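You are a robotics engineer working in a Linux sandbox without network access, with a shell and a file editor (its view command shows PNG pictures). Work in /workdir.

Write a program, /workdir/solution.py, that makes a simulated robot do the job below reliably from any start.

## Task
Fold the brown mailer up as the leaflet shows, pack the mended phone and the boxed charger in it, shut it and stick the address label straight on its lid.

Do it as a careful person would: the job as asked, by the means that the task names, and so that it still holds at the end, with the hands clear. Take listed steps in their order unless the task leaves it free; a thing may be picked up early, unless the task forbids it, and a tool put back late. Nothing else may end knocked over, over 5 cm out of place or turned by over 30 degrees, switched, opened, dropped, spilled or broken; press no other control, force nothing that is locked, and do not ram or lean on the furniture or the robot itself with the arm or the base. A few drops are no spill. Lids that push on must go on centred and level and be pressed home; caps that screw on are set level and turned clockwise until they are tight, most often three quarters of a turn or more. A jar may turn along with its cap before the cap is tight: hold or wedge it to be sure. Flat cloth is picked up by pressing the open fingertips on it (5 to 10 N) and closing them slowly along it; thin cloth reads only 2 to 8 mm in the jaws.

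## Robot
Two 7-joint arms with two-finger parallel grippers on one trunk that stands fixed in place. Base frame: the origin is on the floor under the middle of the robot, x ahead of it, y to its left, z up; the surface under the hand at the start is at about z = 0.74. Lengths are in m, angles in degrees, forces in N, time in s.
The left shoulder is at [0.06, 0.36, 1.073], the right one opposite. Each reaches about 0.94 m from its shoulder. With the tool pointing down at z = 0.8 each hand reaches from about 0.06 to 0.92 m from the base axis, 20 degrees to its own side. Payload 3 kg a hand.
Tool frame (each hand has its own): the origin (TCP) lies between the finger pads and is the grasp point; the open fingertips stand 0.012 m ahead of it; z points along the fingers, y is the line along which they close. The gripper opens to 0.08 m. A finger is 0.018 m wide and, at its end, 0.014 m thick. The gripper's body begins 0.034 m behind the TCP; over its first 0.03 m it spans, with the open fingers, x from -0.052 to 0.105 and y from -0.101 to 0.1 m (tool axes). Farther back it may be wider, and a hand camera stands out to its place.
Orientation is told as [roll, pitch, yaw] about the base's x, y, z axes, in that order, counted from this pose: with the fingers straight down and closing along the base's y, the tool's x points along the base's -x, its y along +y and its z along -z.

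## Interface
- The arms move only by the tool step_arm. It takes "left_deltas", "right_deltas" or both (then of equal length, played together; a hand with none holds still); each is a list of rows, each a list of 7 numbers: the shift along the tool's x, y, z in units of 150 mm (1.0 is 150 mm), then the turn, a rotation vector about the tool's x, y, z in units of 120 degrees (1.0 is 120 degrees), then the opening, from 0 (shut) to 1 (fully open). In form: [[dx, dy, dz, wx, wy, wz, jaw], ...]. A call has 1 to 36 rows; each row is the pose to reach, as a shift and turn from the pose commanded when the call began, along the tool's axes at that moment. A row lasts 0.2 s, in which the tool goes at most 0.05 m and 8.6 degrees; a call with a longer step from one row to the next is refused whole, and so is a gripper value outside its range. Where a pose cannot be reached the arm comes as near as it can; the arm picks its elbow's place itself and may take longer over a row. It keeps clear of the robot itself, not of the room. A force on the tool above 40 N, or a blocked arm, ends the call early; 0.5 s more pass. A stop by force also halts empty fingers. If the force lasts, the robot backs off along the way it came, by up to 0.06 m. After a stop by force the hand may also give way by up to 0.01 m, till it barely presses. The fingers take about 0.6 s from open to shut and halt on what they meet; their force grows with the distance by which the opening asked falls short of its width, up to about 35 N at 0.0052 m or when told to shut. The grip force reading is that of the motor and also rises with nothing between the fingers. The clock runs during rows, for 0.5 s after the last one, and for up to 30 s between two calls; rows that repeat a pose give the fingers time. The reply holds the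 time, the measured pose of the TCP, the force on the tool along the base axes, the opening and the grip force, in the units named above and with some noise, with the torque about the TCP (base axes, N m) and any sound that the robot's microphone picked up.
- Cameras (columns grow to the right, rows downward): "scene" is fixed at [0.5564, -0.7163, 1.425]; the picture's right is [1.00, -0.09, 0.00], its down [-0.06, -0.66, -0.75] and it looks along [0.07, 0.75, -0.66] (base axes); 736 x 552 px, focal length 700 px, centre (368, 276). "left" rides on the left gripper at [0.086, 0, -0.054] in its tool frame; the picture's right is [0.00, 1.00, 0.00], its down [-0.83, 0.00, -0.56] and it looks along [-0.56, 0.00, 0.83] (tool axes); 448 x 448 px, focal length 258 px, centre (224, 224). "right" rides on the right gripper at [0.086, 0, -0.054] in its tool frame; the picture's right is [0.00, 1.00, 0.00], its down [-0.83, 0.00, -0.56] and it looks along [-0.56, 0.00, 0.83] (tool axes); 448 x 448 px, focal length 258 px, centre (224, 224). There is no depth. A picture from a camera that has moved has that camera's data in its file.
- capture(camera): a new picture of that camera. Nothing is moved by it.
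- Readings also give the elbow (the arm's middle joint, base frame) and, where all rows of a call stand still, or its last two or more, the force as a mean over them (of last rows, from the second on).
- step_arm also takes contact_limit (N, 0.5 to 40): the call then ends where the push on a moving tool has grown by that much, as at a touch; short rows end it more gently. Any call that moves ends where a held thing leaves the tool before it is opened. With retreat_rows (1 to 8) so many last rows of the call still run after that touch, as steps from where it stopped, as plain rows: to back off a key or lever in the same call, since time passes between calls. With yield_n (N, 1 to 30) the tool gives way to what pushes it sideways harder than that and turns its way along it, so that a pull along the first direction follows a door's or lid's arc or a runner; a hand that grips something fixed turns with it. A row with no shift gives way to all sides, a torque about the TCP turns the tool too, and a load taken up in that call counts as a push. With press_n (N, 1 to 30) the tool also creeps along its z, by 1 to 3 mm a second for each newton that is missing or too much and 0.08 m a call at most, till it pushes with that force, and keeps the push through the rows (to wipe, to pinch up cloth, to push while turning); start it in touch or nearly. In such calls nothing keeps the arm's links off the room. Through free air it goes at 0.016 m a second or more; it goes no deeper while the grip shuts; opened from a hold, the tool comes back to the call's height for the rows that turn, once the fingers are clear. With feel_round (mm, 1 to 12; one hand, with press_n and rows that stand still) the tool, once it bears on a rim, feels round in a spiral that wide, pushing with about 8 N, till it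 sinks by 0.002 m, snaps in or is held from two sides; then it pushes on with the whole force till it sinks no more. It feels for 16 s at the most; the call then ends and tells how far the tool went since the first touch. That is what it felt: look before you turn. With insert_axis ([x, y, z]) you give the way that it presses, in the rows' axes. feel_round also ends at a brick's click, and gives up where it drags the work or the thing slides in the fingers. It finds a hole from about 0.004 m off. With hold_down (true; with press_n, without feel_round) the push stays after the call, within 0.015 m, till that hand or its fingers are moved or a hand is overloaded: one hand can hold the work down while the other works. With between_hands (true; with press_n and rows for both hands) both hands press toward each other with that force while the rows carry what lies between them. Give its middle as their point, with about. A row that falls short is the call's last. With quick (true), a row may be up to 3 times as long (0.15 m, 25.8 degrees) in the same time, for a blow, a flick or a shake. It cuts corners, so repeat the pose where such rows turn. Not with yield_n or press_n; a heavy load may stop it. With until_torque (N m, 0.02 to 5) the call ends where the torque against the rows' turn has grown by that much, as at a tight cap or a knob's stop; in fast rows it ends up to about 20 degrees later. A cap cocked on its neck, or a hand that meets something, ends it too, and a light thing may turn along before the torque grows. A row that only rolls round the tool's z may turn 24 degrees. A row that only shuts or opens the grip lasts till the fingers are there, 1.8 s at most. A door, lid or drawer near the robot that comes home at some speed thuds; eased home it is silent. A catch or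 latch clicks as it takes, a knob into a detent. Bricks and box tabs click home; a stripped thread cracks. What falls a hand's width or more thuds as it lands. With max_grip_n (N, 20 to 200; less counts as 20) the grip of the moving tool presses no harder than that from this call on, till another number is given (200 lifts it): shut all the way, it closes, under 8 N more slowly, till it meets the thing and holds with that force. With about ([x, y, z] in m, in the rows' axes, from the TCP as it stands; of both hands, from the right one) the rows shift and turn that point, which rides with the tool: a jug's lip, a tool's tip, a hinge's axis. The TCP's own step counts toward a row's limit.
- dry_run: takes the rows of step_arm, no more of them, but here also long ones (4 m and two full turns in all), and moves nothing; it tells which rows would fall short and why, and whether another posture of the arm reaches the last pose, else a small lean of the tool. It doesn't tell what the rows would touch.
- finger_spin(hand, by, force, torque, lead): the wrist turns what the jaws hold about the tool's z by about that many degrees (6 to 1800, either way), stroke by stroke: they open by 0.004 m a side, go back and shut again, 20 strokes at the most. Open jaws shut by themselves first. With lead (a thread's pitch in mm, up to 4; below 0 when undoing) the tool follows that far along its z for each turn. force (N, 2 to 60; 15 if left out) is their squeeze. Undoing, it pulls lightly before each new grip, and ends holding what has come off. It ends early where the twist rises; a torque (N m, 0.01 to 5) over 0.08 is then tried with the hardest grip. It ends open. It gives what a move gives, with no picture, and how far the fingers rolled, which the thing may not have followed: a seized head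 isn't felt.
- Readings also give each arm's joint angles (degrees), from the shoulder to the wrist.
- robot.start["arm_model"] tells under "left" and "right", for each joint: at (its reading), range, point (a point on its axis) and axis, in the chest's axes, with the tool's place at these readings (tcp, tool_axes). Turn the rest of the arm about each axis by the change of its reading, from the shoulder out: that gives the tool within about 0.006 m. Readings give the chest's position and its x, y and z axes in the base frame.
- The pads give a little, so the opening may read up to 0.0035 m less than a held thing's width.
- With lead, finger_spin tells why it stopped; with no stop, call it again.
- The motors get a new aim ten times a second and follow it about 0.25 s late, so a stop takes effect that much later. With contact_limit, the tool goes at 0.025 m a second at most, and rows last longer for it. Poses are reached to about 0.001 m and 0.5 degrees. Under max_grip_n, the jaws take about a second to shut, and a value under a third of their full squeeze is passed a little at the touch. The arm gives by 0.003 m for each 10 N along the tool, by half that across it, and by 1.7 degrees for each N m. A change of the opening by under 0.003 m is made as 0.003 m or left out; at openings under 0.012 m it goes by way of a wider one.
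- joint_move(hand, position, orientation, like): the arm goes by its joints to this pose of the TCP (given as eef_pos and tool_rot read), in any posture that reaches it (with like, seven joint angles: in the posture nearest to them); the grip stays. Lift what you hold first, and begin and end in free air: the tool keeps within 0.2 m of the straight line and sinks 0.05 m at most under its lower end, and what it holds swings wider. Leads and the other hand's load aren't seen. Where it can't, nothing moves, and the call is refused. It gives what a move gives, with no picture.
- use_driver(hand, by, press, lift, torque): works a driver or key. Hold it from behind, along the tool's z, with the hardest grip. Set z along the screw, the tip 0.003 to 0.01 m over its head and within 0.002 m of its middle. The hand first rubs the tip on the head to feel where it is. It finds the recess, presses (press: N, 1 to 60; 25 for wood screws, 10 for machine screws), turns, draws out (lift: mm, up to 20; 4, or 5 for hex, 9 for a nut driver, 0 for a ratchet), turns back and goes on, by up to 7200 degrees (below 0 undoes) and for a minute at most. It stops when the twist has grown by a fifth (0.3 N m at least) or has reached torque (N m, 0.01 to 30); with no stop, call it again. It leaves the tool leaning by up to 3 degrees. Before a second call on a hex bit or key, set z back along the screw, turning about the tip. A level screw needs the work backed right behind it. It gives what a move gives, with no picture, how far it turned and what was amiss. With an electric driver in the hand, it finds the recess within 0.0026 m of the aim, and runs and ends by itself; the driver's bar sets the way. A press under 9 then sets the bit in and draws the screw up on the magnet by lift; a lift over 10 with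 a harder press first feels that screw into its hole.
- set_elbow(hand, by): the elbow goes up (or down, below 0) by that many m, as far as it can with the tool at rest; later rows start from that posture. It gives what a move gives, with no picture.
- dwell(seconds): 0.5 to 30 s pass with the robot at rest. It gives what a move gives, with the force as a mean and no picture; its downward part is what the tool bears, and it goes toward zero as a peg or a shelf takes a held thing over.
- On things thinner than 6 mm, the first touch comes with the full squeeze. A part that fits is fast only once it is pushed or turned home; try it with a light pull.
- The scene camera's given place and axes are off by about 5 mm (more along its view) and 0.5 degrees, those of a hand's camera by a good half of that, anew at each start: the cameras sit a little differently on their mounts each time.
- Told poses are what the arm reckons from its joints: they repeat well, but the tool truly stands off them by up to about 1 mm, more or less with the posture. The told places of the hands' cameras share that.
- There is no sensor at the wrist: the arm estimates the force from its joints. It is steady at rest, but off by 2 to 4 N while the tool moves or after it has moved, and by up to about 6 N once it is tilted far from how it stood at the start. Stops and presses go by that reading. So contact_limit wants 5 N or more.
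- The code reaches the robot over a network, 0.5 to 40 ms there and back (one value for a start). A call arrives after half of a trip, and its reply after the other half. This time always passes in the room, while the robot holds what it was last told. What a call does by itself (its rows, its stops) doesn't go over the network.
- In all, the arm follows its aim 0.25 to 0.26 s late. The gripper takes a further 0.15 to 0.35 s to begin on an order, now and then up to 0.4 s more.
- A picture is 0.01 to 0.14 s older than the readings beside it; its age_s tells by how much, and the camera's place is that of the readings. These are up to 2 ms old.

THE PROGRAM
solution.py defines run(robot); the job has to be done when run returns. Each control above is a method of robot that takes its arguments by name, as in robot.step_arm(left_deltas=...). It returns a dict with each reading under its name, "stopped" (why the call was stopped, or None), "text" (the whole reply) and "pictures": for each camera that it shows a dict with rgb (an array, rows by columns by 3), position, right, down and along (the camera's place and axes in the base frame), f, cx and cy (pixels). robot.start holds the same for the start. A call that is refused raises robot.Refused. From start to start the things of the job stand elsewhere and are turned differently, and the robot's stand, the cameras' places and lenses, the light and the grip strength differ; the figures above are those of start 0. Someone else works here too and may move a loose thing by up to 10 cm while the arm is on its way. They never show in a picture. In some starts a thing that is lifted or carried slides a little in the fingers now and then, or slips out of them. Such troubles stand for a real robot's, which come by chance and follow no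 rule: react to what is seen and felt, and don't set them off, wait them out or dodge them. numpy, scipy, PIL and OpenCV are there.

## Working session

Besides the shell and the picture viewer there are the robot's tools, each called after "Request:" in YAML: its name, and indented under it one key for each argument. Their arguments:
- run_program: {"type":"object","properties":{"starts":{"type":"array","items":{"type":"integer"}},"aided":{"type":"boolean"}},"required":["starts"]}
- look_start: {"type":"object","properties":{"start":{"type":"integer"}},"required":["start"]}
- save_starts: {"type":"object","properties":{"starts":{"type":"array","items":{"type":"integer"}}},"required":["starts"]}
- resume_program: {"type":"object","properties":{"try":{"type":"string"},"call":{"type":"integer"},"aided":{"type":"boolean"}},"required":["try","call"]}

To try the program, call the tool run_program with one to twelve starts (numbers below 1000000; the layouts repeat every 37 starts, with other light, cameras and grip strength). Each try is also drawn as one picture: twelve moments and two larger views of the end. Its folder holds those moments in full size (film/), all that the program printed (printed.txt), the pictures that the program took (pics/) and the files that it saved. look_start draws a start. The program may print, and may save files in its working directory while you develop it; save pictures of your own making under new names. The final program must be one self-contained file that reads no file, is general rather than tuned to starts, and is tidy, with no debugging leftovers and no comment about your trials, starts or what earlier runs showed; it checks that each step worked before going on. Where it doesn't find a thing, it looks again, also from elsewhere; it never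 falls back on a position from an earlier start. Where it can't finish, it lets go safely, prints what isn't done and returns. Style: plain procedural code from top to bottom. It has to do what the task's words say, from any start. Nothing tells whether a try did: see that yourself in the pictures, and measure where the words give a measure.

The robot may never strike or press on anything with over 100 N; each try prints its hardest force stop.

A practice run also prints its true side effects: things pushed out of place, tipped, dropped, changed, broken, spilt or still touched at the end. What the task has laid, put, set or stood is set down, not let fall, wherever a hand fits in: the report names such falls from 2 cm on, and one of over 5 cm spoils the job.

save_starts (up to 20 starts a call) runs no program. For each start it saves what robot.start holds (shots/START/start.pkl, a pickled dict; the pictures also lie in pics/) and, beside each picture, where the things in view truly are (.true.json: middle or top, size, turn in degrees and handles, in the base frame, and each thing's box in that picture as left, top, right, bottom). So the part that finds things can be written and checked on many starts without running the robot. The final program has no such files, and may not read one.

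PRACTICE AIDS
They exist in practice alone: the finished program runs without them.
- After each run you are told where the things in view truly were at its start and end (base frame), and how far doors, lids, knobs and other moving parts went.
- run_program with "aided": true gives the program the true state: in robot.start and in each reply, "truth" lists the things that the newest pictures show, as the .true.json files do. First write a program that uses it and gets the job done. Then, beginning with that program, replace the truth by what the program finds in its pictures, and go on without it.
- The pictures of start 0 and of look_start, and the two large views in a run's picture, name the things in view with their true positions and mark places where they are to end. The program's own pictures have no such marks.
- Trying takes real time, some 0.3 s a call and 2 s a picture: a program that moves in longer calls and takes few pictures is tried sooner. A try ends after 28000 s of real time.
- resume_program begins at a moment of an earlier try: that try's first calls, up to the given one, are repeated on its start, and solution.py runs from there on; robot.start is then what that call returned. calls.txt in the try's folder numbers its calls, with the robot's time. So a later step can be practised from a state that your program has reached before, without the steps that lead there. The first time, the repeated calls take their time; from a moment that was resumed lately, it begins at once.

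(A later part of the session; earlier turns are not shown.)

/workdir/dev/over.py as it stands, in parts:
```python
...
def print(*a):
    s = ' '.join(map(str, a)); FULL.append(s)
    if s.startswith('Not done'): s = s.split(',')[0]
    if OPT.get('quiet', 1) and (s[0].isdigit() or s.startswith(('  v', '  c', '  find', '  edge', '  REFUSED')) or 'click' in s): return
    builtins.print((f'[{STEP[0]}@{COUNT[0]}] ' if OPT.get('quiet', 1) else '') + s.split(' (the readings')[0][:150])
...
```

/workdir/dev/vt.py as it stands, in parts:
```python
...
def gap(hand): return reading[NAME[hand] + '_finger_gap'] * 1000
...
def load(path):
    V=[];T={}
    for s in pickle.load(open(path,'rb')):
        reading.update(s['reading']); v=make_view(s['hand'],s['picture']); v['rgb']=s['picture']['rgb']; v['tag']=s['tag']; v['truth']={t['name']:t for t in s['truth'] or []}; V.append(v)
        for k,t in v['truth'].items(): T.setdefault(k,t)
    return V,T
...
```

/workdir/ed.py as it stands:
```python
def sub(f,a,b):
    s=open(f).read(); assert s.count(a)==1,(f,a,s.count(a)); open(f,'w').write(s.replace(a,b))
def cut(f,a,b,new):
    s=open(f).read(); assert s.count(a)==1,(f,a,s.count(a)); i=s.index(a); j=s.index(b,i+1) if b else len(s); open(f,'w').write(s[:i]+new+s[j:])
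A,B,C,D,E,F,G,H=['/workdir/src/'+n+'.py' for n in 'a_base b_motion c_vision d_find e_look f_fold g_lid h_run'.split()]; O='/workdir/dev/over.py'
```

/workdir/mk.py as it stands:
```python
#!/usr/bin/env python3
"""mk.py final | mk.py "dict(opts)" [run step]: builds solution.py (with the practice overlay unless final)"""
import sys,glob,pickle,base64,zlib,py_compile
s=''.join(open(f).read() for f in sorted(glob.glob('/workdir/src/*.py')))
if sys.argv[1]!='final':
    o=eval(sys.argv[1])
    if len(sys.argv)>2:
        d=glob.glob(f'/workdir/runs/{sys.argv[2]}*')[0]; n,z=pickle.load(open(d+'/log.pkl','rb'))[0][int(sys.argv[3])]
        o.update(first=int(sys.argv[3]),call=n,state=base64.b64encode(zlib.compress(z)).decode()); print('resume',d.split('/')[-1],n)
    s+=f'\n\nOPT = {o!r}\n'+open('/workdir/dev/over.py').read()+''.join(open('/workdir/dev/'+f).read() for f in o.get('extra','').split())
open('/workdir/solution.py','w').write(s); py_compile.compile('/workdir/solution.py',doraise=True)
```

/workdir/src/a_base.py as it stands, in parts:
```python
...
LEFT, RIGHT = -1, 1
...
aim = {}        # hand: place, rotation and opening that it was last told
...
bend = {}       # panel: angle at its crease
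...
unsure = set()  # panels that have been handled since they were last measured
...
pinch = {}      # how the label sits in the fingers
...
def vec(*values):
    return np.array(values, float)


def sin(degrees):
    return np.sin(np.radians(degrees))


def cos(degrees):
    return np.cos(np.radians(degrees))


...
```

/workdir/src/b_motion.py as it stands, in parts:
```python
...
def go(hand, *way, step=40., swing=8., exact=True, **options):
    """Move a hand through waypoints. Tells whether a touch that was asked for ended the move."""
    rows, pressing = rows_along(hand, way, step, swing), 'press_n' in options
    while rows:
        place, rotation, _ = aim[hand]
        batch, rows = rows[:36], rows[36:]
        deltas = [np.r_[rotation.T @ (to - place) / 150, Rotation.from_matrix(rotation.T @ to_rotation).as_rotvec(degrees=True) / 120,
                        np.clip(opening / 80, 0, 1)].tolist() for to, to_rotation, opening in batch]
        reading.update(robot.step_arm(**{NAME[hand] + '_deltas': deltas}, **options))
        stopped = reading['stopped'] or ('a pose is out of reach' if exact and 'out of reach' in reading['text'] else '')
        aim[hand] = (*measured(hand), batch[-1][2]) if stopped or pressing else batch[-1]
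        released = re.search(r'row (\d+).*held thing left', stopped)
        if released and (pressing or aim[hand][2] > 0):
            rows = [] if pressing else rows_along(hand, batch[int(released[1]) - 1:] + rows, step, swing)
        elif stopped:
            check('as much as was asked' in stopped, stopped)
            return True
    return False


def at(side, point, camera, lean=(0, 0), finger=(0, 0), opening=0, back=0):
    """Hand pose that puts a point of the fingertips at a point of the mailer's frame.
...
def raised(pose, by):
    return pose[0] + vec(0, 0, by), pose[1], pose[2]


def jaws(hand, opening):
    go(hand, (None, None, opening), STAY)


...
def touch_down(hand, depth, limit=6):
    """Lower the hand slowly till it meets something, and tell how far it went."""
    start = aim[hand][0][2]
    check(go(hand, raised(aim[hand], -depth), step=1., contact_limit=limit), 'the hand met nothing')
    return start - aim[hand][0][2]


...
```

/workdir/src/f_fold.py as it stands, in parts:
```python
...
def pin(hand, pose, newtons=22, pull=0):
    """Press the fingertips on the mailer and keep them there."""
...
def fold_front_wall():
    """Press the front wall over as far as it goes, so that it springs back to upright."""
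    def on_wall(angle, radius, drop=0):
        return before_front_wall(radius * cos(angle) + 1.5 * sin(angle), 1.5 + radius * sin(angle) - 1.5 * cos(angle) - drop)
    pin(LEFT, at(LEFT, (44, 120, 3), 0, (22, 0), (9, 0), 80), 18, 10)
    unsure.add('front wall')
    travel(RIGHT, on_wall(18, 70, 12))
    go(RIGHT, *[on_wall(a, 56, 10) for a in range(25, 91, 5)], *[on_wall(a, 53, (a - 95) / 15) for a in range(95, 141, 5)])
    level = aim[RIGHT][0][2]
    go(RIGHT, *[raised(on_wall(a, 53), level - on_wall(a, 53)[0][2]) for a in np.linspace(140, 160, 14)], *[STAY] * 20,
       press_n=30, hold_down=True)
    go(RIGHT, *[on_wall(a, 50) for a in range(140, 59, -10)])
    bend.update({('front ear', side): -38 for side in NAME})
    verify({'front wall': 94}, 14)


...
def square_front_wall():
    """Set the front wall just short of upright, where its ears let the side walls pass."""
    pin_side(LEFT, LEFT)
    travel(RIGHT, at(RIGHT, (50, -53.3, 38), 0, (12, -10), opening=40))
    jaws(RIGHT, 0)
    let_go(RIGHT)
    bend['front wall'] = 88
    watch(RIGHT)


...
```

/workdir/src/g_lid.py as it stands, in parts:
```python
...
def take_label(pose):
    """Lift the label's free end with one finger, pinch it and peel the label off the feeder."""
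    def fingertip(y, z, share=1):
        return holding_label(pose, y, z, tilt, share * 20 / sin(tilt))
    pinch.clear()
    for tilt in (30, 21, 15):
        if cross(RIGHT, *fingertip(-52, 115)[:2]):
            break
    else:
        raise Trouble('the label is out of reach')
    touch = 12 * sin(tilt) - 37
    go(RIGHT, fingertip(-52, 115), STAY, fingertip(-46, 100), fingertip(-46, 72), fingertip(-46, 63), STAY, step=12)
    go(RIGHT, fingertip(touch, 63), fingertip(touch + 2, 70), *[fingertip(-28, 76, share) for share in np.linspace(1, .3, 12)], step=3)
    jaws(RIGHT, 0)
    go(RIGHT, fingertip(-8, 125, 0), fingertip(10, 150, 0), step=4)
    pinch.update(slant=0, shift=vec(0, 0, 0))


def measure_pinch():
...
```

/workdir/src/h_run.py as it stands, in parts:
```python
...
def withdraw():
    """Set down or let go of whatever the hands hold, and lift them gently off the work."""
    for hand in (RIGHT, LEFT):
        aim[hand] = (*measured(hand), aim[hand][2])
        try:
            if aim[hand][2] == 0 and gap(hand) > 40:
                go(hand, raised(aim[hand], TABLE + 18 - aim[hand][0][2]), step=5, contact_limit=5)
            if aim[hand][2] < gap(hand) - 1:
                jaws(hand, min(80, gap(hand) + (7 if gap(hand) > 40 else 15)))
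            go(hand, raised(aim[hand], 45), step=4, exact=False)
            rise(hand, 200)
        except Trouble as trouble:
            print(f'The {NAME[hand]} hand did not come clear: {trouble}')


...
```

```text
truly, at the start (base frame, m): brown mailer middle [0.496, 0.0, 0.741], turned -56.0 degrees; mended phone middle [0.722, 0.212, 0.748], turned -109.0 degrees; brown mailer inside top [0.5, 0.002, 0.743], turned -56.0 degrees; boxed charger middle [0.458, 0.26, 0.749], turned 118.0 degrees; address label middle [0.598, -0.279, 0.815], turned -62.0 degrees; brown mailer right wall top middle [0.582, -0.126, 0.741], turned to -0.0 degrees (shut 90.0, open 0.0); brown mailer right outer wall middle [0.564, -0.099, 0.741], turned to -0.0 degrees (shut 90.0, open 0.0); brown mailer right inner wall middle [0.6, -0.152, 0.741], turned to -0.0 degrees (shut 90.0, open 0.0); brown mailer right front ear middle [0.493, -0.135, 0.741], turned to -0.0 degrees (shut 90.0, open 0.0); label feeder middle [0.638, -0.258, 0.777], turned -62.0 degrees; earpiece middle [0.535, 0.42, 0.754], turned -90.0 degrees; brown mailer right back ear middle [0.624, -0.046, 0.741], turned to 0.0 degrees (shut 90.0, open 0.0); keypad middle [0.615, 0.42, 0.756], turned -90.0 degrees; display module middle [0.46, 0.42, 0.754], turned 90.0 degrees; brown mailer front wall middle [0.43, -0.045, 0.741], turned to 0.0 degrees (shut 90.0, open 0.0); parts rest middle [0.56, 0.465, 0.746], turned -90.0 degrees
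truly, at the end (base frame, m): address label middle [0.513, 0.068, 0.799], turned -87.0 degrees; brown mailer right wall top middle [0.522, 0.003, 0.8], turned to 85.4 degrees (shut 90.0, open 0.0); brown mailer left wall top middle [0.512, 0.178, 0.8], turned to 85.9 degrees (shut 90.0, open 0.0); brown mailer right lid wing middle [0.522, 0.013, 0.776], turned to 95.8 degrees (shut 90.0, open 0.0); brown mailer left lid wing middle [0.513, 0.168, 0.776], turned to 95.0 degrees (shut 90.0, open 0.0); brown mailer right outer wall middle [0.522, -0.001, 0.771], turned to 89.5 degrees (shut 90.0, open 0.0); brown mailer left outer wall middle [0.511, 0.181, 0.771], turned to 89.5 degrees (shut 90.0, open 0.0); brown mailer right inner wall middle [0.522, 0.007, 0.772], turned to 93.9 degrees (shut 90.0, open 0.0); brown mailer left inner wall middle [0.512, 0.174, 0.772], turned to 93.4 degrees (shut 90.0, open 0.0); brown mailer lid middle [0.517, 0.09, 0.797], turned to 91.5 degrees (shut 90.0, open 0.0); brown mailer front wall middle [0.465, 0.087, 0.77], turned to 89.3 degrees (shut 90.0, open 0.0); brown mailer tuck flap middle [0.468, 0.087, 0.769], turned to 88.1 degrees (shut 90.0, open 0.0); brown mailer back wall middle [0.568, 0.093, 0.771], turned to 91.2 degrees (shut 90.0, open 0.0); display module middle [0.46, 0.42, 0.754], turned 90.0 degrees; keypad middle [0.615, 0.42, 0.756], turned -90.0 degrees; label feeder middle [0.638, -0.258, 0.777], turned -62.0 degrees
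truly, parts that move: brown mailer right wall top turns from 90 (shut) to 0 (open) degrees: -0 at the start, -0 to 89.3 on the way, 85.4 at the end; brown mailer right outer wall turns from 90 (shut) to 0 (open) degrees: -0 at the start, -0.3 to 90.8 on the way, 89.5 at the end; brown mailer right inner wall turns from 90 (shut) to 0 (open) degrees: -0 at the start, -0 to 154.7 on the way, 93.9 at the end; brown mailer right front ear turns from 90 (shut) to 0 (open) degrees: -0 at the start, -78.8 to 172 on the way, 89.4 at the end; brown mailer right back ear turns from 90 (shut) to 0 (open) degrees: 0 at the start, 0 to 172 on the way, 90 at the end; brown mailer front wall turns from 90 (shut) to 0 (open) degrees: 0 at the start, 0 to 163.7 on the way, 89.3 at the end; brown mailer left lid wing turns from 90 (shut) to 0 (open) degrees: 0 at the start, 0 to 172 on the way, 95 at the end; brown mailer left back ear turns from 90 (shut) to 0 (open) degrees: 0 at the start, 0 to 172 on the way, 89.5 at the end
[6@153]   STOP@153 l tcp[-42,122,18] F[-1,-1,4] q[-44,74,62,113,-70,39,-37]
[6@153]   STOP@153 r tcp[28,-19,29] F[-1,-5,8] q[-12,64,60,112,-73,54,-3]
[6@156] Could not fold the front wall: stopped in row 34 (right hand): the force on the tool passed its limit at 40 N
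[6@177]   STOP@177 l tcp[-42,122,18] F[-1,-1,3] q[-44,75,61,111,-69,39,-36]
[6@177]   STOP@177 r tcp[30,-19,29] F[-1,-3,8] q[-12,64,60,109,-72,55,-8]
[6@180] Could not fold the front wall: stopped in row 19 (right hand): the force on the tool passed its limit at 41 N
[6@200]   STOP@200 l tcp[-41,122,18] F[-0,0,2] q[-44,76,62,110,-71,41,-35]
[6@200]   STOP@200 r tcp[30,-19,28] F[-1,-6,1] q[-12,65,60,108,-72,56,-9]
[6@203] Could not fold the front wall: stopped in row 17 (right hand): the force on the tool passed its limit at 41 N
[24@703] The mailer is folded, packed, shut and labelled.
[24@703] real 1357 s

start 12: the program ran to its end; ended at 1167 s after 647 calls; force stops 0; side effects: none; picture: runs/067_start12/film.png
truly, at the start (base frame, m): brown mailer middle [0.51, -0.202, 0.741], turned -103.0 degrees; mended phone middle [0.502, 0.123, 0.748], turned 77.0 degrees; brown mailer inside top [0.514, -0.202, 0.743], turned -103.0 degrees; boxed charger middle [0.673, 0.049, 0.749], turned 115.0 degrees; address label middle [0.524, -0.486, 0.815], turned -55.0 degrees; brown mailer right front ear middle [0.409, -0.292, 0.741], turned to -0.0 degrees (shut 90.0, open 0.0); brown mailer right wall top middle [0.477, -0.35, 0.741], turned to -0.0 degrees (shut 90.0, open 0.0); brown mailer right inner wall middle [0.471, -0.381, 0.741], turned to -0.0 degrees (shut 90.0, open 0.0); brown mailer right outer wall middle [0.484, -0.319, 0.741], turned to -0.0 degrees (shut 90.0, open 0.0); label feeder middle [0.56, -0.46, 0.777], turned -55.0 degrees; brown mailer right back ear middle [0.564, -0.326, 0.741], turned to 0.0 degrees (shut 90.0, open 0.0); brown mailer front wall middle [0.432, -0.184, 0.741], turned to 0.0 degrees (shut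 90.0, open 0.0); brown mailer left inner wall middle [0.55, -0.022, 0.741], turned to -0.0 degrees (shut 90.0, open 0.0); brown mailer left wall top middle [0.543, -0.053, 0.741], turned to -0.0 degrees (shut 90.0, open 0.0); brown mailer left outer wall middle [0.536, -0.084, 0.741], turned to -0.0 degrees (shut 90.0, open 0.0); brown mailer back wall middle [0.589, -0.219, 0.741], turned to -0.0 degrees (shut 90.0, open 0.0)
truly, at the end (base frame, m): address label middle [0.513, -0.051, 0.799], turned -94.0 degrees; brown mailer left wall top middle [0.521, 0.059, 0.8], turned to 86.2 degrees (shut 90.0, open 0.0); brown mailer right wall top middle [0.509, -0.116, 0.8], turned to 83.8 degrees (shut 90.0, open 0.0); brown mailer left lid wing middle [0.521, 0.049, 0.776], turned to 95.7 degrees (shut 90.0, open 0.0); brown mailer right lid wing middle [0.511, -0.106, 0.776], turned to 95.8 degrees (shut 90.0, open 0.0); brown mailer left outer wall middle [0.521, 0.062, 0.771], turned to 89.5 degrees (shut 90.0, open 0.0); brown mailer left inner wall middle [0.521, 0.055, 0.772], turned to 93.1 degrees (shut 90.0, open 0.0); brown mailer right outer wall middle [0.509, -0.119, 0.771], turned to 89.5 degrees (shut 90.0, open 0.0); brown mailer right inner wall middle [0.509, -0.112, 0.772], turned to 95.4 degrees (shut 90.0, open 0.0); brown mailer lid middle [0.515, -0.028, 0.797], turned to 91.5 degrees (shut 90.0, open 0.0); brown mailer front wall middle [0.463, -0.025, 0.77], turned to 89.3 degrees (shut 90.0, open 0.0); brown mailer tuck flap middle [0.466, -0.025, 0.769], turned to 88.1 degrees (shut 90.0, open 0.0); brown mailer back wall middle [0.566, -0.032, 0.771], turned to 91.2 degrees (shut 90.0, open 0.0); earpiece middle [0.535, 0.27, 0.754],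 turned -90.0 degrees; display module middle [0.46, 0.27, 0.754], turned 90.0 degrees; keypad middle [0.615, 0.27, 0.756], turned -90.0 degrees
truly, parts that move: brown mailer right front ear turns from 90 (shut) to 0 (open) degrees: -0 at the start, -78.8 to 172 on the way, 89.4 at the end; brown mailer right wall top turns from 90 (shut) to 0 (open) degrees: -0 at the start, -0 to 88.4 on the way, 83.8 at the end; brown mailer right inner wall turns from 90 (shut) to 0 (open) degrees: -0 at the start, -0.1 to 154.8 on the way, 95.4 at the end; brown mailer right outer wall turns from 90 (shut) to 0 (open) degrees: -0 at the start, -0.3 to 90.5 on the way, 89.5 at the end; brown mailer right back ear turns from 90 (shut) to 0 (open) degrees: 0 at the start, 0 to 172 on the way, 89.5 at the end; brown mailer front wall turns from 90 (shut) to 0 (open) degrees: 0 at the start, 0 to 163.7 on the way, 89.3 at the end; brown mailer left inner wall turns from 90 (shut) to 0 (open) degrees: -0 at the start, -0 to 154.8 on the way, 93.1 at the end; brown mailer left wall top turns from 90 (shut) to 0 (open) degrees: -0 at the start, -0 to 89.8 on the way, 86.2 at the end
[19@492] Could not pack the charger: stopped in row 2 (left hand): the held thing left the tool; the commanded pose is now the measured one
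[24@647] The mailer is folded, packed, shut and labelled.
[24@647] real 1250 s
```

```bash
cd /workdir; python3 - <<'P'
import pickle,glob,numpy as np,re
np.set_printoptions(precision=0,suppress=True)
for d in sorted(glob.glob('runs/06[67]_*')):
    S,L,C=pickle.load(open(d+'/log.pkl','rb'))
    if 7 not in S and '4' not in d[-1]: continue
    a=S[6][0]; b=S[7][0] if 7 in S else 1e9
    fr=pickle.loads(S[6][1])['frame']; out=f"{d[5:]:12} {fr['pose']}"
    for i,(n,k,r) in enumerate(C):
        if a<n<b and ('right_still pressing' in r['text'] or r['stopped'] and '40 N' in r['stopped']):
            for q in (C[i-1][2],r):
                out+=f" | r{(np.array(q['right_eef_pos'])*1000-fr['origin'])@fr['axes']} F{np.array(q['right_wrist_force'])@fr['axes']} L{np.array(q['left_wrist_force'])@fr['axes']}"
            out+=(r['stopped'] or '')[:18]
            break
    out+=' '+' '.join(re.findall(r'fwa=\d+',open(d+'/full.txt').read().split('\n6@')[1].split('\n7@')[0]))
    print(re.sub(' +',' ',out.replace('.','')))
P
```

```text
066_start1 [562 71 287] | r[ 30 -28 47] F[ 4 -8 4] L[ 0 1 15] | r[ 30 -16 25] F[ 7 -13 30] L[ 1 6 16] fwa=94
066_start11 [642 -30 270] | r[ 30 -27 46] F[ 5 -10 4] L[ 0 1 14] | r[ 29 -16 25] F[ 8 -13 32] L[-1 2 16] fwa=94
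066_start19 [ 493 -114 278] | r[ 29 -28 47] F[ 3 -8 4] L[-1 1 16] | r[ 29 -20 37] F[-1 -2 9] L[-0 -0 2]stopped in row 14 fwa=83 fwa=96
066_start25 [530 110 271] | r[ 29 -27 46] F[ 3 -8 4] L[-1 -0 16] | r[ 28 -16 25] F[ 9 -13 30] L[ 0 5 16] fwa=93
066_start33 [598 -31 271] | r[ 30 -27 47] F[ 6 -8 4] L[-1 1 14] | r[ 29 -15 25] F[ 8 -10 28] L[-1 4 16] fwa=94
066_start34 [652 65 272] | r[ 30 -28 47] F[ 2 -6 5] L[ 1 -1 17] | r[ 30 -16 25] F[ 6 -10 27] L[ 1 3 16] fwa=94
066_start5 [496 19 270] | r[ 31 -28 46] F[ 3 -9 4] L[-1 1 16] | r[ 31 -18 25] F[ 6 -12 26] L[-0 2 15] fwa=94
066_start6 [592 14 259] | r[ 30 -27 47] F[ 1 -6 3] L[-2 0 16] | r[ 29 -15 25] F[ 9 -11 31] L[-2 4 16] fwa=93
066_start7 [594 87 271] | r[ 29 -27 47] F[ 2 -8 1] L[-1 1 16] | r[ 28 -16 25] F[ 10 -14 30] L[-3 3 16] fwa=94
067_start0 [546 10 271] | r[ 31 -28 47] F[ 4 -10 6] L[-1 2 17] | r[ 30 -18 26] F[ 11 -14 31] L[-2 5 17] fwa=94
067_start1 [559 70 286] | r[ 30 -28 47] F[ 5 -11 5] L[ 2 1 17] | r[ 30 -16 25] F[ 6 -14 30] L[ 1 4 18] fwa=94
067_start10 [490 87 270] | r[ 29 -29 47] F[-1 -8 3] L[ 0 -1 18] | r[ 27 -19 29] F[-1 -5 8] L[-1 -1 4]stopped in row 34 fwa=94 fwa=98
067_start12 [496 -30 270] | r[ 30 -28 47] F[ 5 -8 4] L[-4 2 18] | r[ 29 -17 25] F[ 10 -16 33] L[-4 5 16] fwa=94
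067_start16 [540 -21 271] | r[ 30 -28 47] F[ 5 -14 6] L[-2 3 17] | r[ 29 -17 25] F[ 8 -14 27] L[-3 6 18] fwa=94
067_start19 [ 491 -110 279] | r[ 30 -28 46] F[ 2 -9 6] L[ 0 4 17] | r[ 29 -18 25] F[ 6 -15 30] L[-1 6 18] fwa=94
067_start2 [498 -20 271] | r[ 31 -28 47] F[ 2 -9 3] L[ 1 -1 17] | r[ 30 -18 25] F[ 8 -14 30] L[ 0 2 18] fwa=93
067_start3 [492 -22 270] | r[ 30 -28 47] F[ 3 -11 6] L[-2 3 15] | r[ 30 -19 25] F[ 8 -15 25] L[-3 4 17] fwa=94
067_start34 [642 71 270] | r[ 31 -26 48] F[ 4 -8 5] L[ 2 1 18] | r[ 30 -17 25] F[ 9 -14 30] L[ 1 5 17] fwa=94
067_start4 [490 76 271] | r[31 -5 46] F[-1 -3 -1] L[ 1 0 18] | r[30 5 30] F[-1 1 8] L[-0 -1 4]stopped in row 22 fwa=92 fwa=96 fwa=96 fwa=96 fwa=97 fwa=97 fwa=160
067_start8 [502 -21 271] | r[ 30 -29 47] F[ 4 -11 4] L[-2 2 17] | r[ 30 -19 25] F[ 8 -17 27] L[-2 5 18] fwa=94
067_start9 [589 5 271] | r[ 30 -28 47] F[ 3 -11 5] L[-3 -0 18] | r[ 29 -16 25] F[ 7 -9 28] L[-4 3 17] fwa=93
```

```bash
cd /workdir; python3 - <<'P'
import pickle,numpy as np
np.set_printoptions(precision=0,suppress=True)
for d,a,b in (('067_start19',574,588),('066_start19',609,618),('067_start16',574,586)):
    S,L,C=pickle.load(open(f'runs/{d}/log.pkl','rb')); print(d)
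    for n,k,r in C:
        if a<=n<=b: print(n,k[:5],np.array(r['right_eef_pos'])*1000,np.array(r['right_tool_rot']),np.array(r['right_wrist_force']),r['right_finger_gap'],r['right_finger_force'],np.array(r['right_joint angles']),(r['stopped'] or '')[:60])
P
python3 dev/vt.py "
V=run_views('067_start19',lambda l:574<=l['n']<=596)+run_views('067_start16',lambda l:583<=l['n']<=612)
print([(v['log']['n'],v['log']['cam']) for v in V])
V=[v for v in V if v['log']['n'] in(576,577,578,591,592,594,585,598,600,601,602,603)]
print([(v['log']['n'],v['log']['cam']) for v in V])
sheet([v['rgb'] for v in V[:8]],4)"
```

```text
067_start19
574 joint [ 490. -239. 1032.] [ 0. -4. 58.] [ 0.  1. -0.] 0.08 0.0 [-82.  64. 110. 138. -58.  79.   0.] 
577 joint [ 394. -428.  952.] [ 0. 13. 90.] [1. 0. 0.] 0.08 0.1 [-113.   77.  110.  158.  -76.   94.  -44.] 
579 joint [ 344. -469.  875.] [-30.   0.  83.] [ 1. -0.  1.] 0.08 0.1 [-150.   25.  100.  167. -139.    6.    3.] 
580 step_ [ 351. -470.  824.] [-30.   0.  82.] [-1. -0.  0.] 0.04 0.0 [-126.   34.   74.  164. -148.   18.    5.] 
581 step_ [ 356. -471.  829.] [-30.   0.  82.] [-0. -1.  0.] 0.0115 0.0 [-126.   33.   76.  164. -146.   17.    4.] 
582 step_ [ 359. -471.  831.] [-30.   0.  82.] [8. 0. 5.] 0.0034 10.1 [-126.   34.   76.  164. -146.   17.    5.] 
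583 step_ [ 375. -474.  880.] [-30.   0.  82.] [-1. -1. -1.] 0.0006 0.0 [-141.   23.   97.  163. -134.    6.    2.] stopped in row 15 (right hand): the held thing left the tool
584 step_ [ 375. -474.  910.] [-30.   0.  82.] [-0. -0. -1.] 0.0006 0.1 [-164.   19.  120.  164. -124.   -2.   -4.] 
585 step_ [ 375. -474.  911.] [-30.   0.  82.] [-0. -0. -1.] 0.0006 0.0 [-164.   19.  120.  164. -124.   -2.   -4.] 
586 step_ [ 375. -474.  911.] [-30.   0.  82.] [-0. -0. -1.] 0.0006 0.1 [-164.   19.  120.  164. -124.   -2.   -4.] 
587 joint [ 374. -474.  911.] [-30.   0.  82.] [-0. -1. -1.] 0.0006 0.1 [-164.   19.  120.  164. -124.   -2.   -4.] 
588 step_ [ 375. -474.  911.] [-30.   0.  82.] [-0. -1. -1.] 0.0006 0.0 [-164.   19.  120.  164. -124.   -2.   -4.] 
066_start19
610 joint [ 394. -428.  953.] [ 0. 13. 90.] [1. 1. 1.] 0.08 0.2 [-114.   77.  110.  158.  -76.   94.  -44.] 
612 joint [ 344. -469.  876.] [-30.  -0.  82.] [ 1. -0. -0.] 0.08 0.1 [-150.   25.  101.  167. -140.    6.    5.] 
613 step_ [ 349. -470.  823.] [-30.   0.  82.] [-2. -0. -1.] 0.04 0.1 [-125.   33.   74.  164. -148.   17.    6.] 
614 step_ [ 355. -470.  829.] [-30.   0.  82.] [1. 0. 0.] 0.0121 0.1 [-125.   32.   76.  164. -146.   16.    6.] 
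615 step_ [ 355. -470.  829.] [-30.   0.  82.] [ 0. -2.  0.] 0.0003 36.1 [-126.   32.   76.  164. -146.   16.    6.] 
616 step_ [ 388. -475.  900.] [-30.   0.  82.] [ 0. -2. -0.] 0.0003 35.9 [-149.   18.  108.  161. -128.   -0.    2.] 
617 step_ [ 388. -475.  916.] [-30.   0.  82.] [-1. -1. -1.] 0.0003 35.7 [-164.   17.  121.  163. -116.   -4.  -11.] 
618 step_ [ 388. -475.  916.] [-30.   0.  82.] [-0. -0. -1.] 0.0003 36.0 [-164.   18.  120.  164. -112.   -2.  -16.] 
067_start16
575 joint [ 651. -383.  953.] [ 0. 13. 90.] [-0.  0.  0.] 0.0796 0.0 [-60.  36.  68. 113. -53.  66. -56.] 
577 joint [ 604. -447.  875.] [-30.   0. 108.] [-1.  0. -1.] 0.0796 0.0 [-92.  60.  72. 133. -93.  29. -64.] 
578 step_ [ 610. -445.  824.] [-30.  -0. 108.] [-2.  1.  0.] 0.0396 0.2 [ -86.   64.   64.  129. -102.   27.  -59.] 
579 step_ [ 616. -444.  830.] [-30.  -0. 108.] [-1. -0.  0.] 0.0115 0.1 [ -86.   64.   65.  128. -100.   27.  -60.] 
580 step_ [ 615. -443.  830.] [-30.  -0. 108.] [-0.  0.  0.] 0.0 28.1 [ -86.   64.   65.  128. -100.   27.  -59.] 
581 step_ [ 646. -433.  901.] [-30.  -0. 108.] [-1.  1. -1.] 0.0 28.2 [-86.  61.  74. 127. -88.  32. -66.] 
582 step_ [ 646. -434.  940.] [-30.  -0. 108.] [-1.  1. -1.] 0.0 27.9 [-89.  59.  79. 128. -81.  35. -69.] 
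583 joint [525. -39. 940.] [-50.   0. 178.] [-1.  0.  1.] 0.0 28.1 [ -58.   81.   79.  133.  -70.   28. -118.] 
584 step_ [524. -40. 900.] [-50.   0. 178.] [-0.  1.  3.] 0.0 27.9 [ -56.   82.   74.  132.  -72.   25. -118.] 
586 step_ [524. -40. 946.] [-50.   0. 178.] [-0.  2.  1.] 0.0 27.7 [ -58.   81.   80.  133.  -69.   29. -117.] 
[(575, 'left'), (576, 'right'), (578, 'right'), (591, 'left'), (592, 'right'), (594, 'right'), (585, 'left'), (591, 'left'), (592, 'right'), (595, 'left'), (596, 'right'), (597, 'left'), (598, 'right'), (600, 'right'), (609, 'left'), (612, 'left')]
[(576, 'right'), (578, 'right'), (591, 'left'), (592, 'right'), (594, 'right'), (585, 'left'), (591, 'left'), (592, 'right'), (598, 'right'), (600, 'right')]
```

View /workdir/view/a.png

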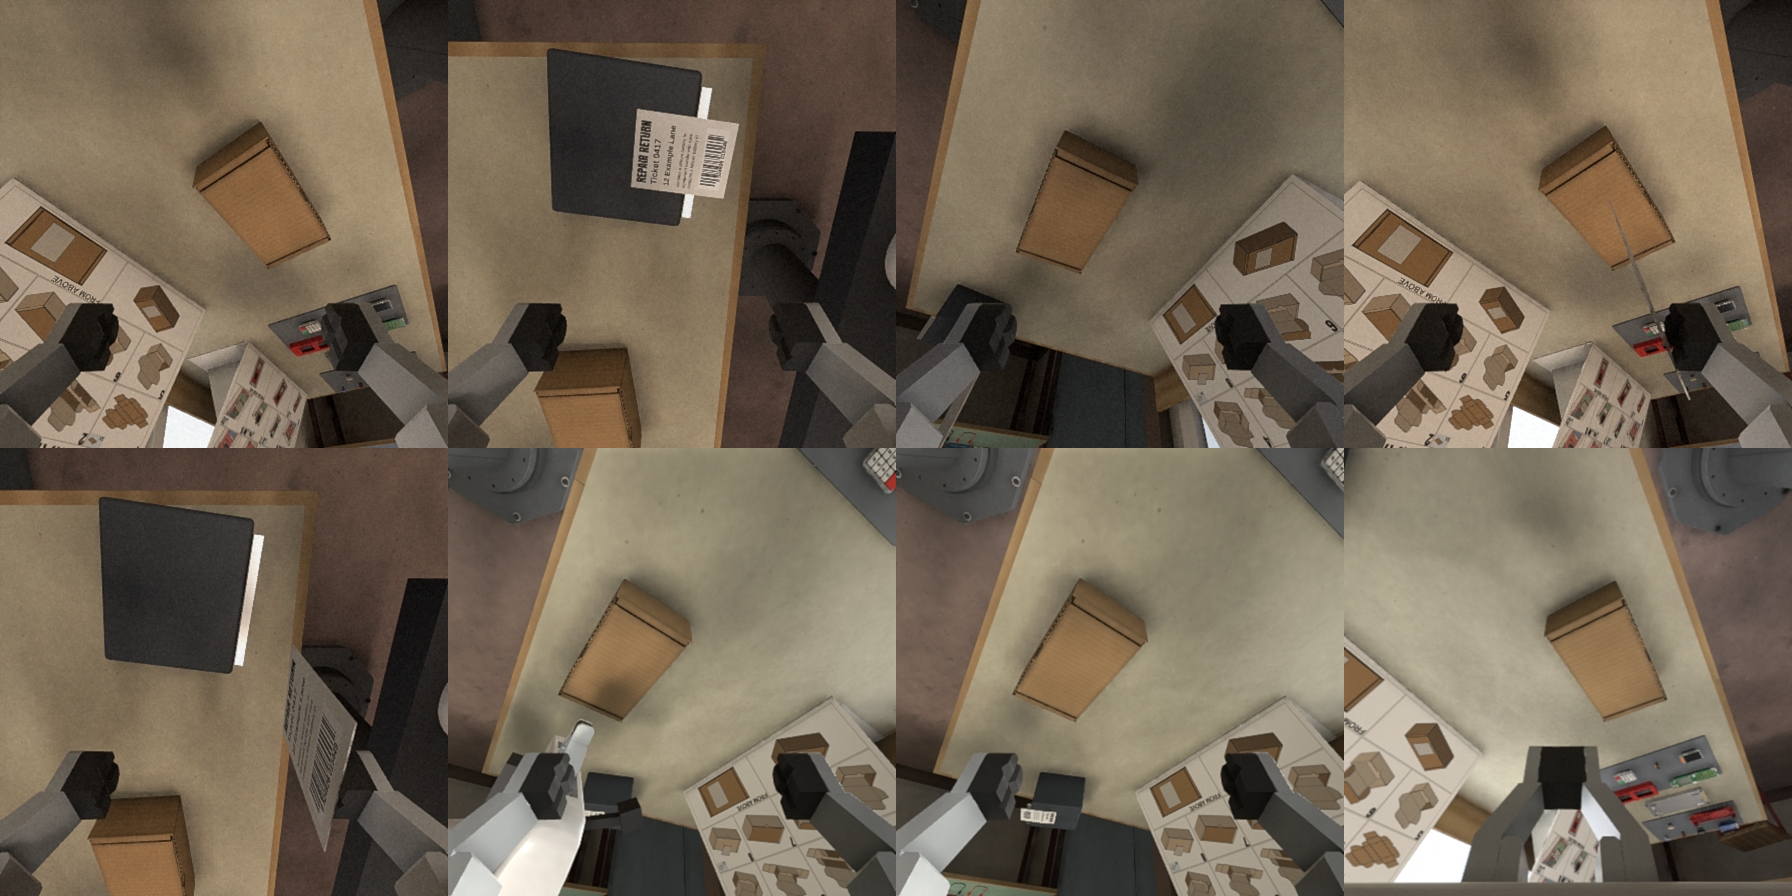

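```bash
cd /workdir; python3 - <<'P'
import pickle,glob,numpy as np,re
np.set_printoptions(precision=0,suppress=True)
for d in sorted(glob.glob('runs/06[67]_*')):
    S,L,C=pickle.load(open(d+'/log.pkl','rb'))
    if 23 not in S: continue
    a=S[23][0]; out=f'{d[5:]:12}'
    t=[t for l in L if l['n']>a for t in l['truth'] or [] if t['name']=='address label'][0]; c=np.array(t['centre'])*1000; y=np.radians(t['yaw']); A=np.array([[np.cos(y),-np.sin(y),0],[np.sin(y),np.cos(y),0],[0,0,1]])
    for i,(n,k,r) in enumerate(C):
        if n>a and .009<C[i-1][2]['right_finger_gap']<.014 and r['right_finger_gap']<.005:
            q=C[i-1][2]
            out+=f" | {((np.array(q['right_eef_pos'])*1000-c)@A).round(1).tolist()} F{np.array(q['right_wrist_force'])@A} F{np.array(r['right_wrist_force'])@A} g{r['right_finger_gap']*1000:.1f},{C[i+1][2]['right_finger_gap']*1000:.1f}"
    out+=' '+' '.join(re.sub(r"np.float64|array|'slant': |'shift': ",'',x) for x in re.findall(r'pinch (.*)',open(d+'/full.txt').read()))+' '+' '.join(re.findall(r'v label (.*)',open(d+'/full.txt').read())[-1:])
    print(re.sub(r'(\.\d)\d+',r'\1',re.sub(' +',' ',out)))
P
```

```text
066_start11 | [1.4, -28.1, 13.9] F[ 1. -1. -1.] F[ 1. -2. 6.] g0.2,0.5 {(0.0), ([-1.5, 0. , -2.7])} [-0.9 1.9 33.3] [23.3 -1.5 1.4]
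066_start19 | [-2.1, -29.1, 14.4] F[-0. 1. 0.] F[2. 0. 0.] g0.3,0.3 
066_start25 {(0.4), ([ 1.7, 0. , -4.9])} [ 2. 1.9 29.9] [20.4 -3.9 -0.8]
066_start33 | [1.4, -28.4, 14.2] F[ 2. 1. -1.] F[ 1. 1. -0.] g0.3,0.4 {(1.4), ([-0.6, 0. , -2.2])} [-0.6 2. 33.6] [20.4 -1.4 -1.3]
066_start5 | [1.8, -29.4, 14.3] F[ 1. 2. -1.] F[ 0. 1. -1.] g0.3,0.3 {(-0.6), ([-1. , 0. , -2.5])} [ 0.2 1.6 33.9] [21. -1.2 -0.8]
066_start6 | [-0.6, -30.2, 14.4] F[-3. 1. -2.] F[-2. 13. 11.] g0.6,0.3 {(0.1), ([-0.4, 0. , -0.2])} [ 1.7 1. 35.6] [21.8 -1.8 -2.2]
066_start7 | [-0.1, -29.9, 14.7] F[ 0. -1. -2.] F[-0. -2. -2.] g0.4,0.4 {(0.3), ([-0.3, 0. , 2.5])} [ 1.2 1.9 36.3] [21.6 -5. -2.9]
067_start0 | [-0.5, -27.4, 14.3] F[-0. 1. -2.] F[ 1. -1. -0.] g0.2,0.4 {(-0.8), ([ 0.3, 0. , -0.1])} [ 0.8 1.9 34.5] [23.6 -3.1 0.8]
067_start1 | [1.2, -29.4, 14.0] F[2. 3. 1.] F[3. 1. 0.] g0.0,0.3 {(0.8), ([-0.4, 0. , -0. ])} [-1.3 2.1 35. ] [22.8 -1.6 0.3]
067_start10 | [-0.4, -28.4, 14.7] F[-4. 2. -2.] F[-3. 4. -2.] g0.4,0.4 {(-0.7), ([ 1. , 0. , -0.5])} [ 1.7 2.2 34. ] [23.2 -3.8 2.1]
067_start12 | [1.7, -28.6, 14.3] F[-1. 0. 2.] F[-2. -0. 2.] g0.3,0.3 {(0.8), ([-0.9, 0. , -1.4])} [-1. 2.1 34.5] [20.9 0.5 -1.9]
067_start16 | [1.1, -27.7, 14.5] F[ 0. -1. 0.] F[-0. -0. 0.] g0.0,0.0 | [0.7, -16.8, 14.4] F[-1. -0. 0.] F[ 1. 0. 10.] g3.4,0.2 {(-1.2), ([-2.3, 0. , 8.6])} [-0.5 1.6 45.6] [24.8 0.3 -0.3]
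067_start19 | [-1.5, -27.9, 14.4] F[ 1. -0. 0.] F[-1. 7. 5.] g3.4,0.6 
067_start2 | [0.9, -27.9, 14.2] F[-3. 1. -2.] F[-1. -0. 2.] g0.5,0.5 {(-0.1), ([-0.8, 0. , -0.9])} [-0.3 2.3 35.6] [25.5 -2. -0. ]
067_start3 | [0.8, -26.5, 13.7] F[-1. 1. -0.] F[ 0. 8. 13.] g0.3,0.3 {(-1.4), ([-2.1, 0. , -0.4])} [-1.6 2. 35.9] [23.8 -1.3 1.1]
067_start34 | [0.2, -29.2, 15.0] F[1. 2. 2.] F[1. 2. 3.] g0.0,0.3 {(-0.1), ([-2. , 0. , -0.3])} [-1.3 2.5 34.4] [20.3 -3.4 -1.5]
067_start8 | [-0.3, -26.7, 14.7] F[1. 1. 2.] F[ 2. 5. 11.] g0.4,0.4 {(0.0), ([ 0.8, 0. , -3.1])} [-0.2 2.9 33.7] [21.7 0.4 -1.3]
067_start9 | [0.1, -27.0, 14.6] F[-0. 1. 1.] F[ 4. 14. 13.] g0.6,0.4 {(0.0), ([0.2, 0. , 0.9])} [ 0.2 1.8 36.3] [23.9 -1.8 0.4]
```

```bash
cd /workdir; python3 - <<'P'
from ed import *
sub(B,"        if released and (pressing or aim[hand][2] > 0):","        if released:")
sub(B,"raised(aim[hand], -depth), step=1., contact_limit=limit)","raised(aim[hand], -depth), step=.8, contact_limit=limit)")
sub(F,"       press_n=30, hold_down=True)\n    go(RIGHT, *[on_wall","       press_n=25, hold_down=True)\n    go(RIGHT, *[on_wall")
sub(F,'''    pin(LEFT, at(LEFT, (44, 120, 3), 0, (22, 0), (9, 0), 80), 18, 10)
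    unsure.add('front wall')
''','''    if bend['front wall'] > 89:
        return
    pin(LEFT, at(LEFT, (44, 120, 3), 0, (22, 0), (9, 0), 80), 18, 10)
    unsure.update(('front wall', ('front ear', LEFT), ('front ear', RIGHT)))
''')
sub(G,'''    jaws(RIGHT, 0)
    go(RIGHT, fingertip(-8, 125, 0), fingertip(10, 150, 0), step=4)
    pinch.update(slant=0, shift=vec(0, 0, 0))''','''    pinch.update(slant=0, shift=vec(0, 0, 0))
    jaws(RIGHT, 0)
    go(RIGHT, fingertip(-8, 125, 0), fingertip(10, 150, 0), step=4)''')
sub(H,"            if aim[hand][2] < gap(hand) - 1:","            if aim[hand][2] < gap(hand) - 1 and not pinch:")
P
./mk.py "dict(strict=6,hush=1)"; python3 dev/vt.py "
V=run_views('067_start16',lambda l:570<=l['n']<=612)
for v in V: print(v['log']['n'],[(k,t['centre'],t['yaw']) for k,t in v['truth'].items() if 'feeder' in k or 'address' in k])"
```

```text
573 [('address label', [0.642, -0.434, 0.815], -72.0)]
574 [('address label', [0.642, -0.434, 0.815], -72.0)]
576 [('address label', [0.642, -0.434, 0.815], -72.0), ('label feeder', [0.684, -0.42, 0.777], -72.0)]
585 [('address label', [0.653, -0.43, 0.816], -72.0)]
591 [('address label', [0.653, -0.43, 0.816], -72.0)]
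592 [('address label', [0.653, -0.43, 0.816], -72.0)]
595 [('address label', [0.653, -0.43, 0.816], -72.0)]
596 [('address label', [0.653, -0.43, 0.816], -72.0)]
597 [('address label', [0.653, -0.43, 0.816], -72.0)]
598 [('address label', [0.653, -0.43, 0.816], -72.0)]
600 [('address label', [0.653, -0.43, 0.816], -72.0), ('label feeder', [0.684, -0.42, 0.777], -72.0)]
609 [('address label', [0.525, -0.004, 0.87], -3.0)]
612 [('address label', [0.546, -0.043, 0.845], -92.0)]
```

Request:
run_program:
  starts: [4,19,13,14,15,17,18,20,21,23,24,26]
  aided: true

```text
start 4: the program ran to its end; ended at 1120 s after 616 calls; force stops 0; side effects: none; picture: runs/068_start4/film.png
truly, at the start (base frame, m): brown mailer middle [0.479, 0.057, 0.741], turned -85.0 degrees; mended phone middle [0.52, 0.332, 0.748], turned 98.0 degrees; brown mailer inside top [0.483, 0.057, 0.743], turned -85.0 degrees; boxed charger middle [0.719, 0.254, 0.749], turned -60.0 degrees; address label middle [0.659, -0.254, 0.815], turned -70.0 degrees; label feeder middle [0.702, -0.238, 0.777], turned -70.0 degrees; brown mailer right back ear middle [0.567, -0.046, 0.741], turned to 0.0 degrees (shut 90.0, open 0.0); brown mailer right lid wing middle [0.646, -0.03, 0.741], turned to 0.0 degrees (shut 90.0, open 0.0); brown mailer right inner wall middle [0.494, -0.126, 0.741], turned to -0.0 degrees (shut 90.0, open 0.0); brown mailer right wall top middle [0.491, -0.095, 0.741], turned to -0.0 degrees (shut 90.0, open 0.0); brown mailer left inner wall middle [0.464, 0.24, 0.741], turned to -0.0 degrees (shut 90.0, open 0.0); brown mailer right outer wall middle [0.489, -0.063, 0.741], turned to -0.0 degrees (shut 90.0, open 0.0); brown mailer left wall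 top middle [0.466, 0.209, 0.741], turned to -0.0 degrees (shut 90.0, open 0.0); brown mailer left back ear middle [0.549, 0.173, 0.741], turned to 0.0 degrees (shut 90.0, open 0.0); earpiece middle [0.535, 0.47, 0.754], turned -90.0 degrees; brown mailer left outer wall middle [0.469, 0.176, 0.741], turned to -0.0 degrees (shut 90.0, open 0.0)
truly, at the end (base frame, m): address label middle [0.521, 0.055, 0.799], turned -94.0 degrees; brown mailer left wall top middle [0.53, 0.162, 0.8], turned to 85.5 degrees (shut 90.0, open 0.0); brown mailer right wall top middle [0.516, -0.013, 0.8], turned to 82.7 degrees (shut 90.0, open 0.0); brown mailer left lid wing middle [0.531, 0.151, 0.776], turned to 96.7 degrees (shut 90.0, open 0.0); brown mailer right lid wing middle [0.518, -0.002, 0.776], turned to 96.2 degrees (shut 90.0, open 0.0); brown mailer left outer wall middle [0.531, 0.165, 0.771], turned to 89.5 degrees (shut 90.0, open 0.0); brown mailer left inner wall middle [0.53, 0.158, 0.772], turned to 93.8 degrees (shut 90.0, open 0.0); brown mailer right outer wall middle [0.516, -0.016, 0.771], turned to 89.6 degrees (shut 90.0, open 0.0); brown mailer right inner wall middle [0.517, -0.009, 0.772], turned to 96.6 degrees (shut 90.0, open 0.0); brown mailer lid middle [0.524, 0.075, 0.797], turned to 91.5 degrees (shut 90.0, open 0.0); brown mailer front wall middle [0.472, 0.079, 0.77], turned to 89.3 degrees (shut 90.0, open 0.0); brown mailer tuck flap middle [0.475, 0.079, 0.769], turned to 88.1 degrees (shut 90.0, open 0.0); brown mailer back wall middle [0.574, 0.071, 0.771], turned to 91.2 degrees (shut 90.0, open 0.0); label feeder middle [0.701, -0.239, 0.777], turned -70.0 degrees; display module middle [0.46, 0.47, 0.754], turned 90.0 degrees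; keypad middle [0.615, 0.47, 0.756], turned -90.0 degrees
truly, parts that move: brown mailer right back ear turns from 90 (shut) to 0 (open) degrees: 0 at the start, 0 to 172 on the way, 89.5 at the end; brown mailer right lid wing turns from 90 (shut) to 0 (open) degrees: 0 at the start, -3.1 to 172 on the way, 96.2 at the end; brown mailer right inner wall turns from 90 (shut) to 0 (open) degrees: -0 at the start, -0 to 155 on the way, 96.6 at the end; brown mailer right wall top turns from 90 (shut) to 0 (open) degrees: -0 at the start, -0 to 85.7 on the way, 82.7 at the end; brown mailer left inner wall turns from 90 (shut) to 0 (open) degrees: -0 at the start, -0 to 154.9 on the way, 93.8 at the end; brown mailer right outer wall turns from 90 (shut) to 0 (open) degrees: -0 at the start, -0.3 to 91.1 on the way, 89.6 at the end; brown mailer left wall top turns from 90 (shut) to 0 (open) degrees: -0 at the start, -0 to 89.1 on the way, 85.5 at the end; brown mailer left back ear turns from 90 (shut) to 0 (open) degrees: 0 at the start, 0 to 172 on the way, 89.4 at the end
[24@616] The mailer is folded, packed, shut and labelled.
[24@616] real 1282 s

start 19: the program ran to its end; ended at 1083 s after 596 calls; force stops 0; side effects: parcel label is still touched; picture: runs/068_start19/film.png
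truly, at the start (base frame, m): brown mailer middle [0.419, -0.113, 0.741], turned -98.0 degrees; mended phone middle [0.437, 0.142, 0.748], turned -76.0 degrees; brown mailer inside top [0.423, -0.114, 0.743], turned -98.0 degrees; boxed charger middle [0.646, 0.107, 0.749], turned 30.0 degrees; address label middle [0.384, -0.476, 0.815], turned -97.0 degrees; brown mailer right inner wall middle [0.394, -0.296, 0.741], turned to -0.0 degrees (shut 90.0, open 0.0); label feeder middle [0.429, -0.482, 0.777], turned -97.0 degrees; brown mailer right wall top middle [0.398, -0.264, 0.741], turned to -0.0 degrees (shut 90.0, open 0.0); brown mailer right back ear middle [0.482, -0.233, 0.741], turned to 0.0 degrees (shut 90.0, open 0.0); brown mailer right outer wall middle [0.402, -0.232, 0.741], turned to -0.0 degrees (shut 90.0, open 0.0); brown mailer right lid wing middle [0.563, -0.235, 0.741], turned to 0.0 degrees (shut 90.0, open 0.0); brown mailer right front ear middle [0.325, -0.212, 0.741], turned to -0.0 degrees (shut 90.0, open 0.0); brown mailer back wall middle [0.499, -0.124, 0.741], turned to -0.0 degrees (shut 90.0, open 0.0); brown mailer lid middle [0.577, -0.135, 0.741], turned to -0.0 degrees (shut 90.0, open 0.0); brown mailer left inner wall middle [0.443, 0.069, 0.741], turned to 0.0 degrees (shut 90.0, open 0.0); brown mailer left back ear middle [0.512, -0.015, 0.741], turned to 0.0 degrees (shut 90.0, open 0.0)
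truly, at the end (base frame, m): address label middle [0.48, -0.21, 0.963], turned -89.0 degrees; brown mailer right wall top middle [0.505, -0.197, 0.8], turned to 85.8 degrees (shut 90.0, open 0.0); brown mailer right lid wing middle [0.503, -0.187, 0.779], turned to 95.8 degrees (shut 90.0, open 0.0); brown mailer lid middle [0.493, -0.11, 0.8], turned to 88.6 degrees (shut 90.0, open 0.0); brown mailer right inner wall middle [0.504, -0.193, 0.772], turned to 93.5 degrees (shut 90.0, open 0.0); brown mailer right outer wall middle [0.505, -0.201, 0.771], turned to 89.5 degrees (shut 90.0, open 0.0); brown mailer left wall top middle [0.48, -0.024, 0.8], turned to 84.8 degrees (shut 90.0, open 0.0); brown mailer tuck flap middle [0.444, -0.117, 0.774], turned to 91.0 degrees (shut 90.0, open 0.0); brown mailer front wall middle [0.441, -0.118, 0.77], turned to 89.2 degrees (shut 90.0, open 0.0); brown mailer left lid wing middle [0.481, -0.034, 0.779], turned to 96.2 degrees (shut 90.0, open 0.0); brown mailer back wall middle [0.543, -0.103, 0.771], turned to 91.2 degrees (shut 90.0, open 0.0); brown mailer left outer wall middle [0.479, -0.02, 0.771], turned to 89.5 degrees (shut 90.0, open 0.0); brown mailer left inner wall middle [0.48, -0.027, 0.772], turned to 94.5 degrees (shut 90.0, open 0.0); label feeder middle [0.429, -0.482, 0.777], turned -97.0 degrees; display module middle [0.41, 0.27, 0.754], turned 90.0 degrees; keypad middle [0.565, 0.27, 0.756], turned -90.0 degrees
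truly, parts that move: brown mailer right inner wall turns from 90 (shut) to 0 (open) degrees: -0 at the start, -0 to 154.9 on the way, 93.5 at the end; brown mailer right wall top turns from 90 (shut) to 0 (open) degrees: -0 at the start, -0 to 89.5 on the way, 85.8 at the end; brown mailer right back ear turns from 90 (shut) to 0 (open) degrees: 0 at the start, 0 to 172 on the way, 89.5 at the end; brown mailer right outer wall turns from 90 (shut) to 0 (open) degrees: -0 at the start, -0.2 to 90.6 on the way, 89.5 at the end; brown mailer right lid wing turns from 90 (shut) to 0 (open) degrees: 0 at the start, -3.1 to 172 on the way, 95.8 at the end; brown mailer right front ear turns from 90 (shut) to 0 (open) degrees: -0 at the start, -78.8 to 172 on the way, 89.4 at the end; brown mailer back wall turns from 90 (shut) to 0 (open) degrees: -0 at the start, -0.2 to 92.7 on the way, 91.2 at the end; brown mailer lid turns from 90 (shut) to 0 (open) degrees: -0 at the start, -103.5 to 88.6 on the way, 88.6 at the end
[23@566]   @566 right hand out of reach, approached as far as the arm can: row 3 (row 3: the arm would meet the robot's body; short by 0.023 m and 0.0 degrees)
[23@568]   @568 right hand out of reach, approached as far as the arm can: row 13 (row 13: joint 5, 6 at its end (1 is at the shoulder); short by 0.012 m and 4
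[23@568] Could not stick the label on: a pose is out of reach
[23@569]   @569 right hand out of reach, approached as far as the arm can: row 5 (row 5: joint 5, 6 at its end (1 is at the shoulder); short by 0.006 m and 1.0
[23@573]   @573 right hand out of reach, approached as far as the arm can: row 11 (row 11: joint 5, 6 at its end (1 is at the shoulder); short by 0.004 m and 4
[23@573] Could not stick the label on: a pose is out of reach
[23@574]   @574 right hand out of reach, approached as far as the arm can: row 3 (row 3: joint 5, 6 at its end (1 is at the shoulder); short by 0.006 m and 1.0
[23@578]   @578 right hand out of reach, approached as far as the arm can: row 1 (row 1: joint 5, 6 at its end (1 is at the shoulder); short by 0.004 m and 5.0
[23@578] Could not stick the label on: a pose is out of reach
[23@579]   @579 right hand out of reach, approached as far as the arm can: row 3 (row 3: joint 5, 6 at its end (1 is at the shoulder); short by 0.006 m and 1.0
[23@583]   @583 right hand out of reach, approached as far as the arm can: row 1 (row 1: joint 5, 6 at its end (1 is at the shoulder); short by 0.004 m and 5.0
[23@583] Could not stick the label on: a pose is out of reach
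[23@584]   @584 right hand out of reach, approached as far as the arm can: row 3 (row 3: joint 5, 6 at its end (1 is at the shoulder); short by 0.006 m and 1.0
[23@588]   @588 right hand out of reach, approached as far as the arm can: row 1 (row 1: joint 5, 6 at its end (1 is at the shoulder); short by 0.005 m and 6.0
[23@588] Could not stick the label on: a pose is out of reach
[23@589]   @589 right hand out of reach, approached as far as the arm can: row 3 (row 3: joint 5, 6 at its end (1 is at the shoulder); short by 0.006 m and 1.0
[23@593]   @593 right hand out of reach, approached as far as the arm can: row 1 (row 1: joint 5, 6 at its end (1 is at the shoulder); short by 0.005 m and 6.0
[23@593] Could not stick the label on: a pose is out of reach
[23@594]    T rwto=86 rwi=96 li=89 riwa=94 rowa=90 lwto=85 tu=91 fwa=89 lwi=96 bwa=91 lowa=90 liwa=94
[23@596] Not done: stick the label on
[23@596] real 1253 s

start 13: the program ran to its end; ended at 1230 s after 678 calls; force stops 1, the hardest at 43 N; side effects: none; picture: runs/068_start13/film.png
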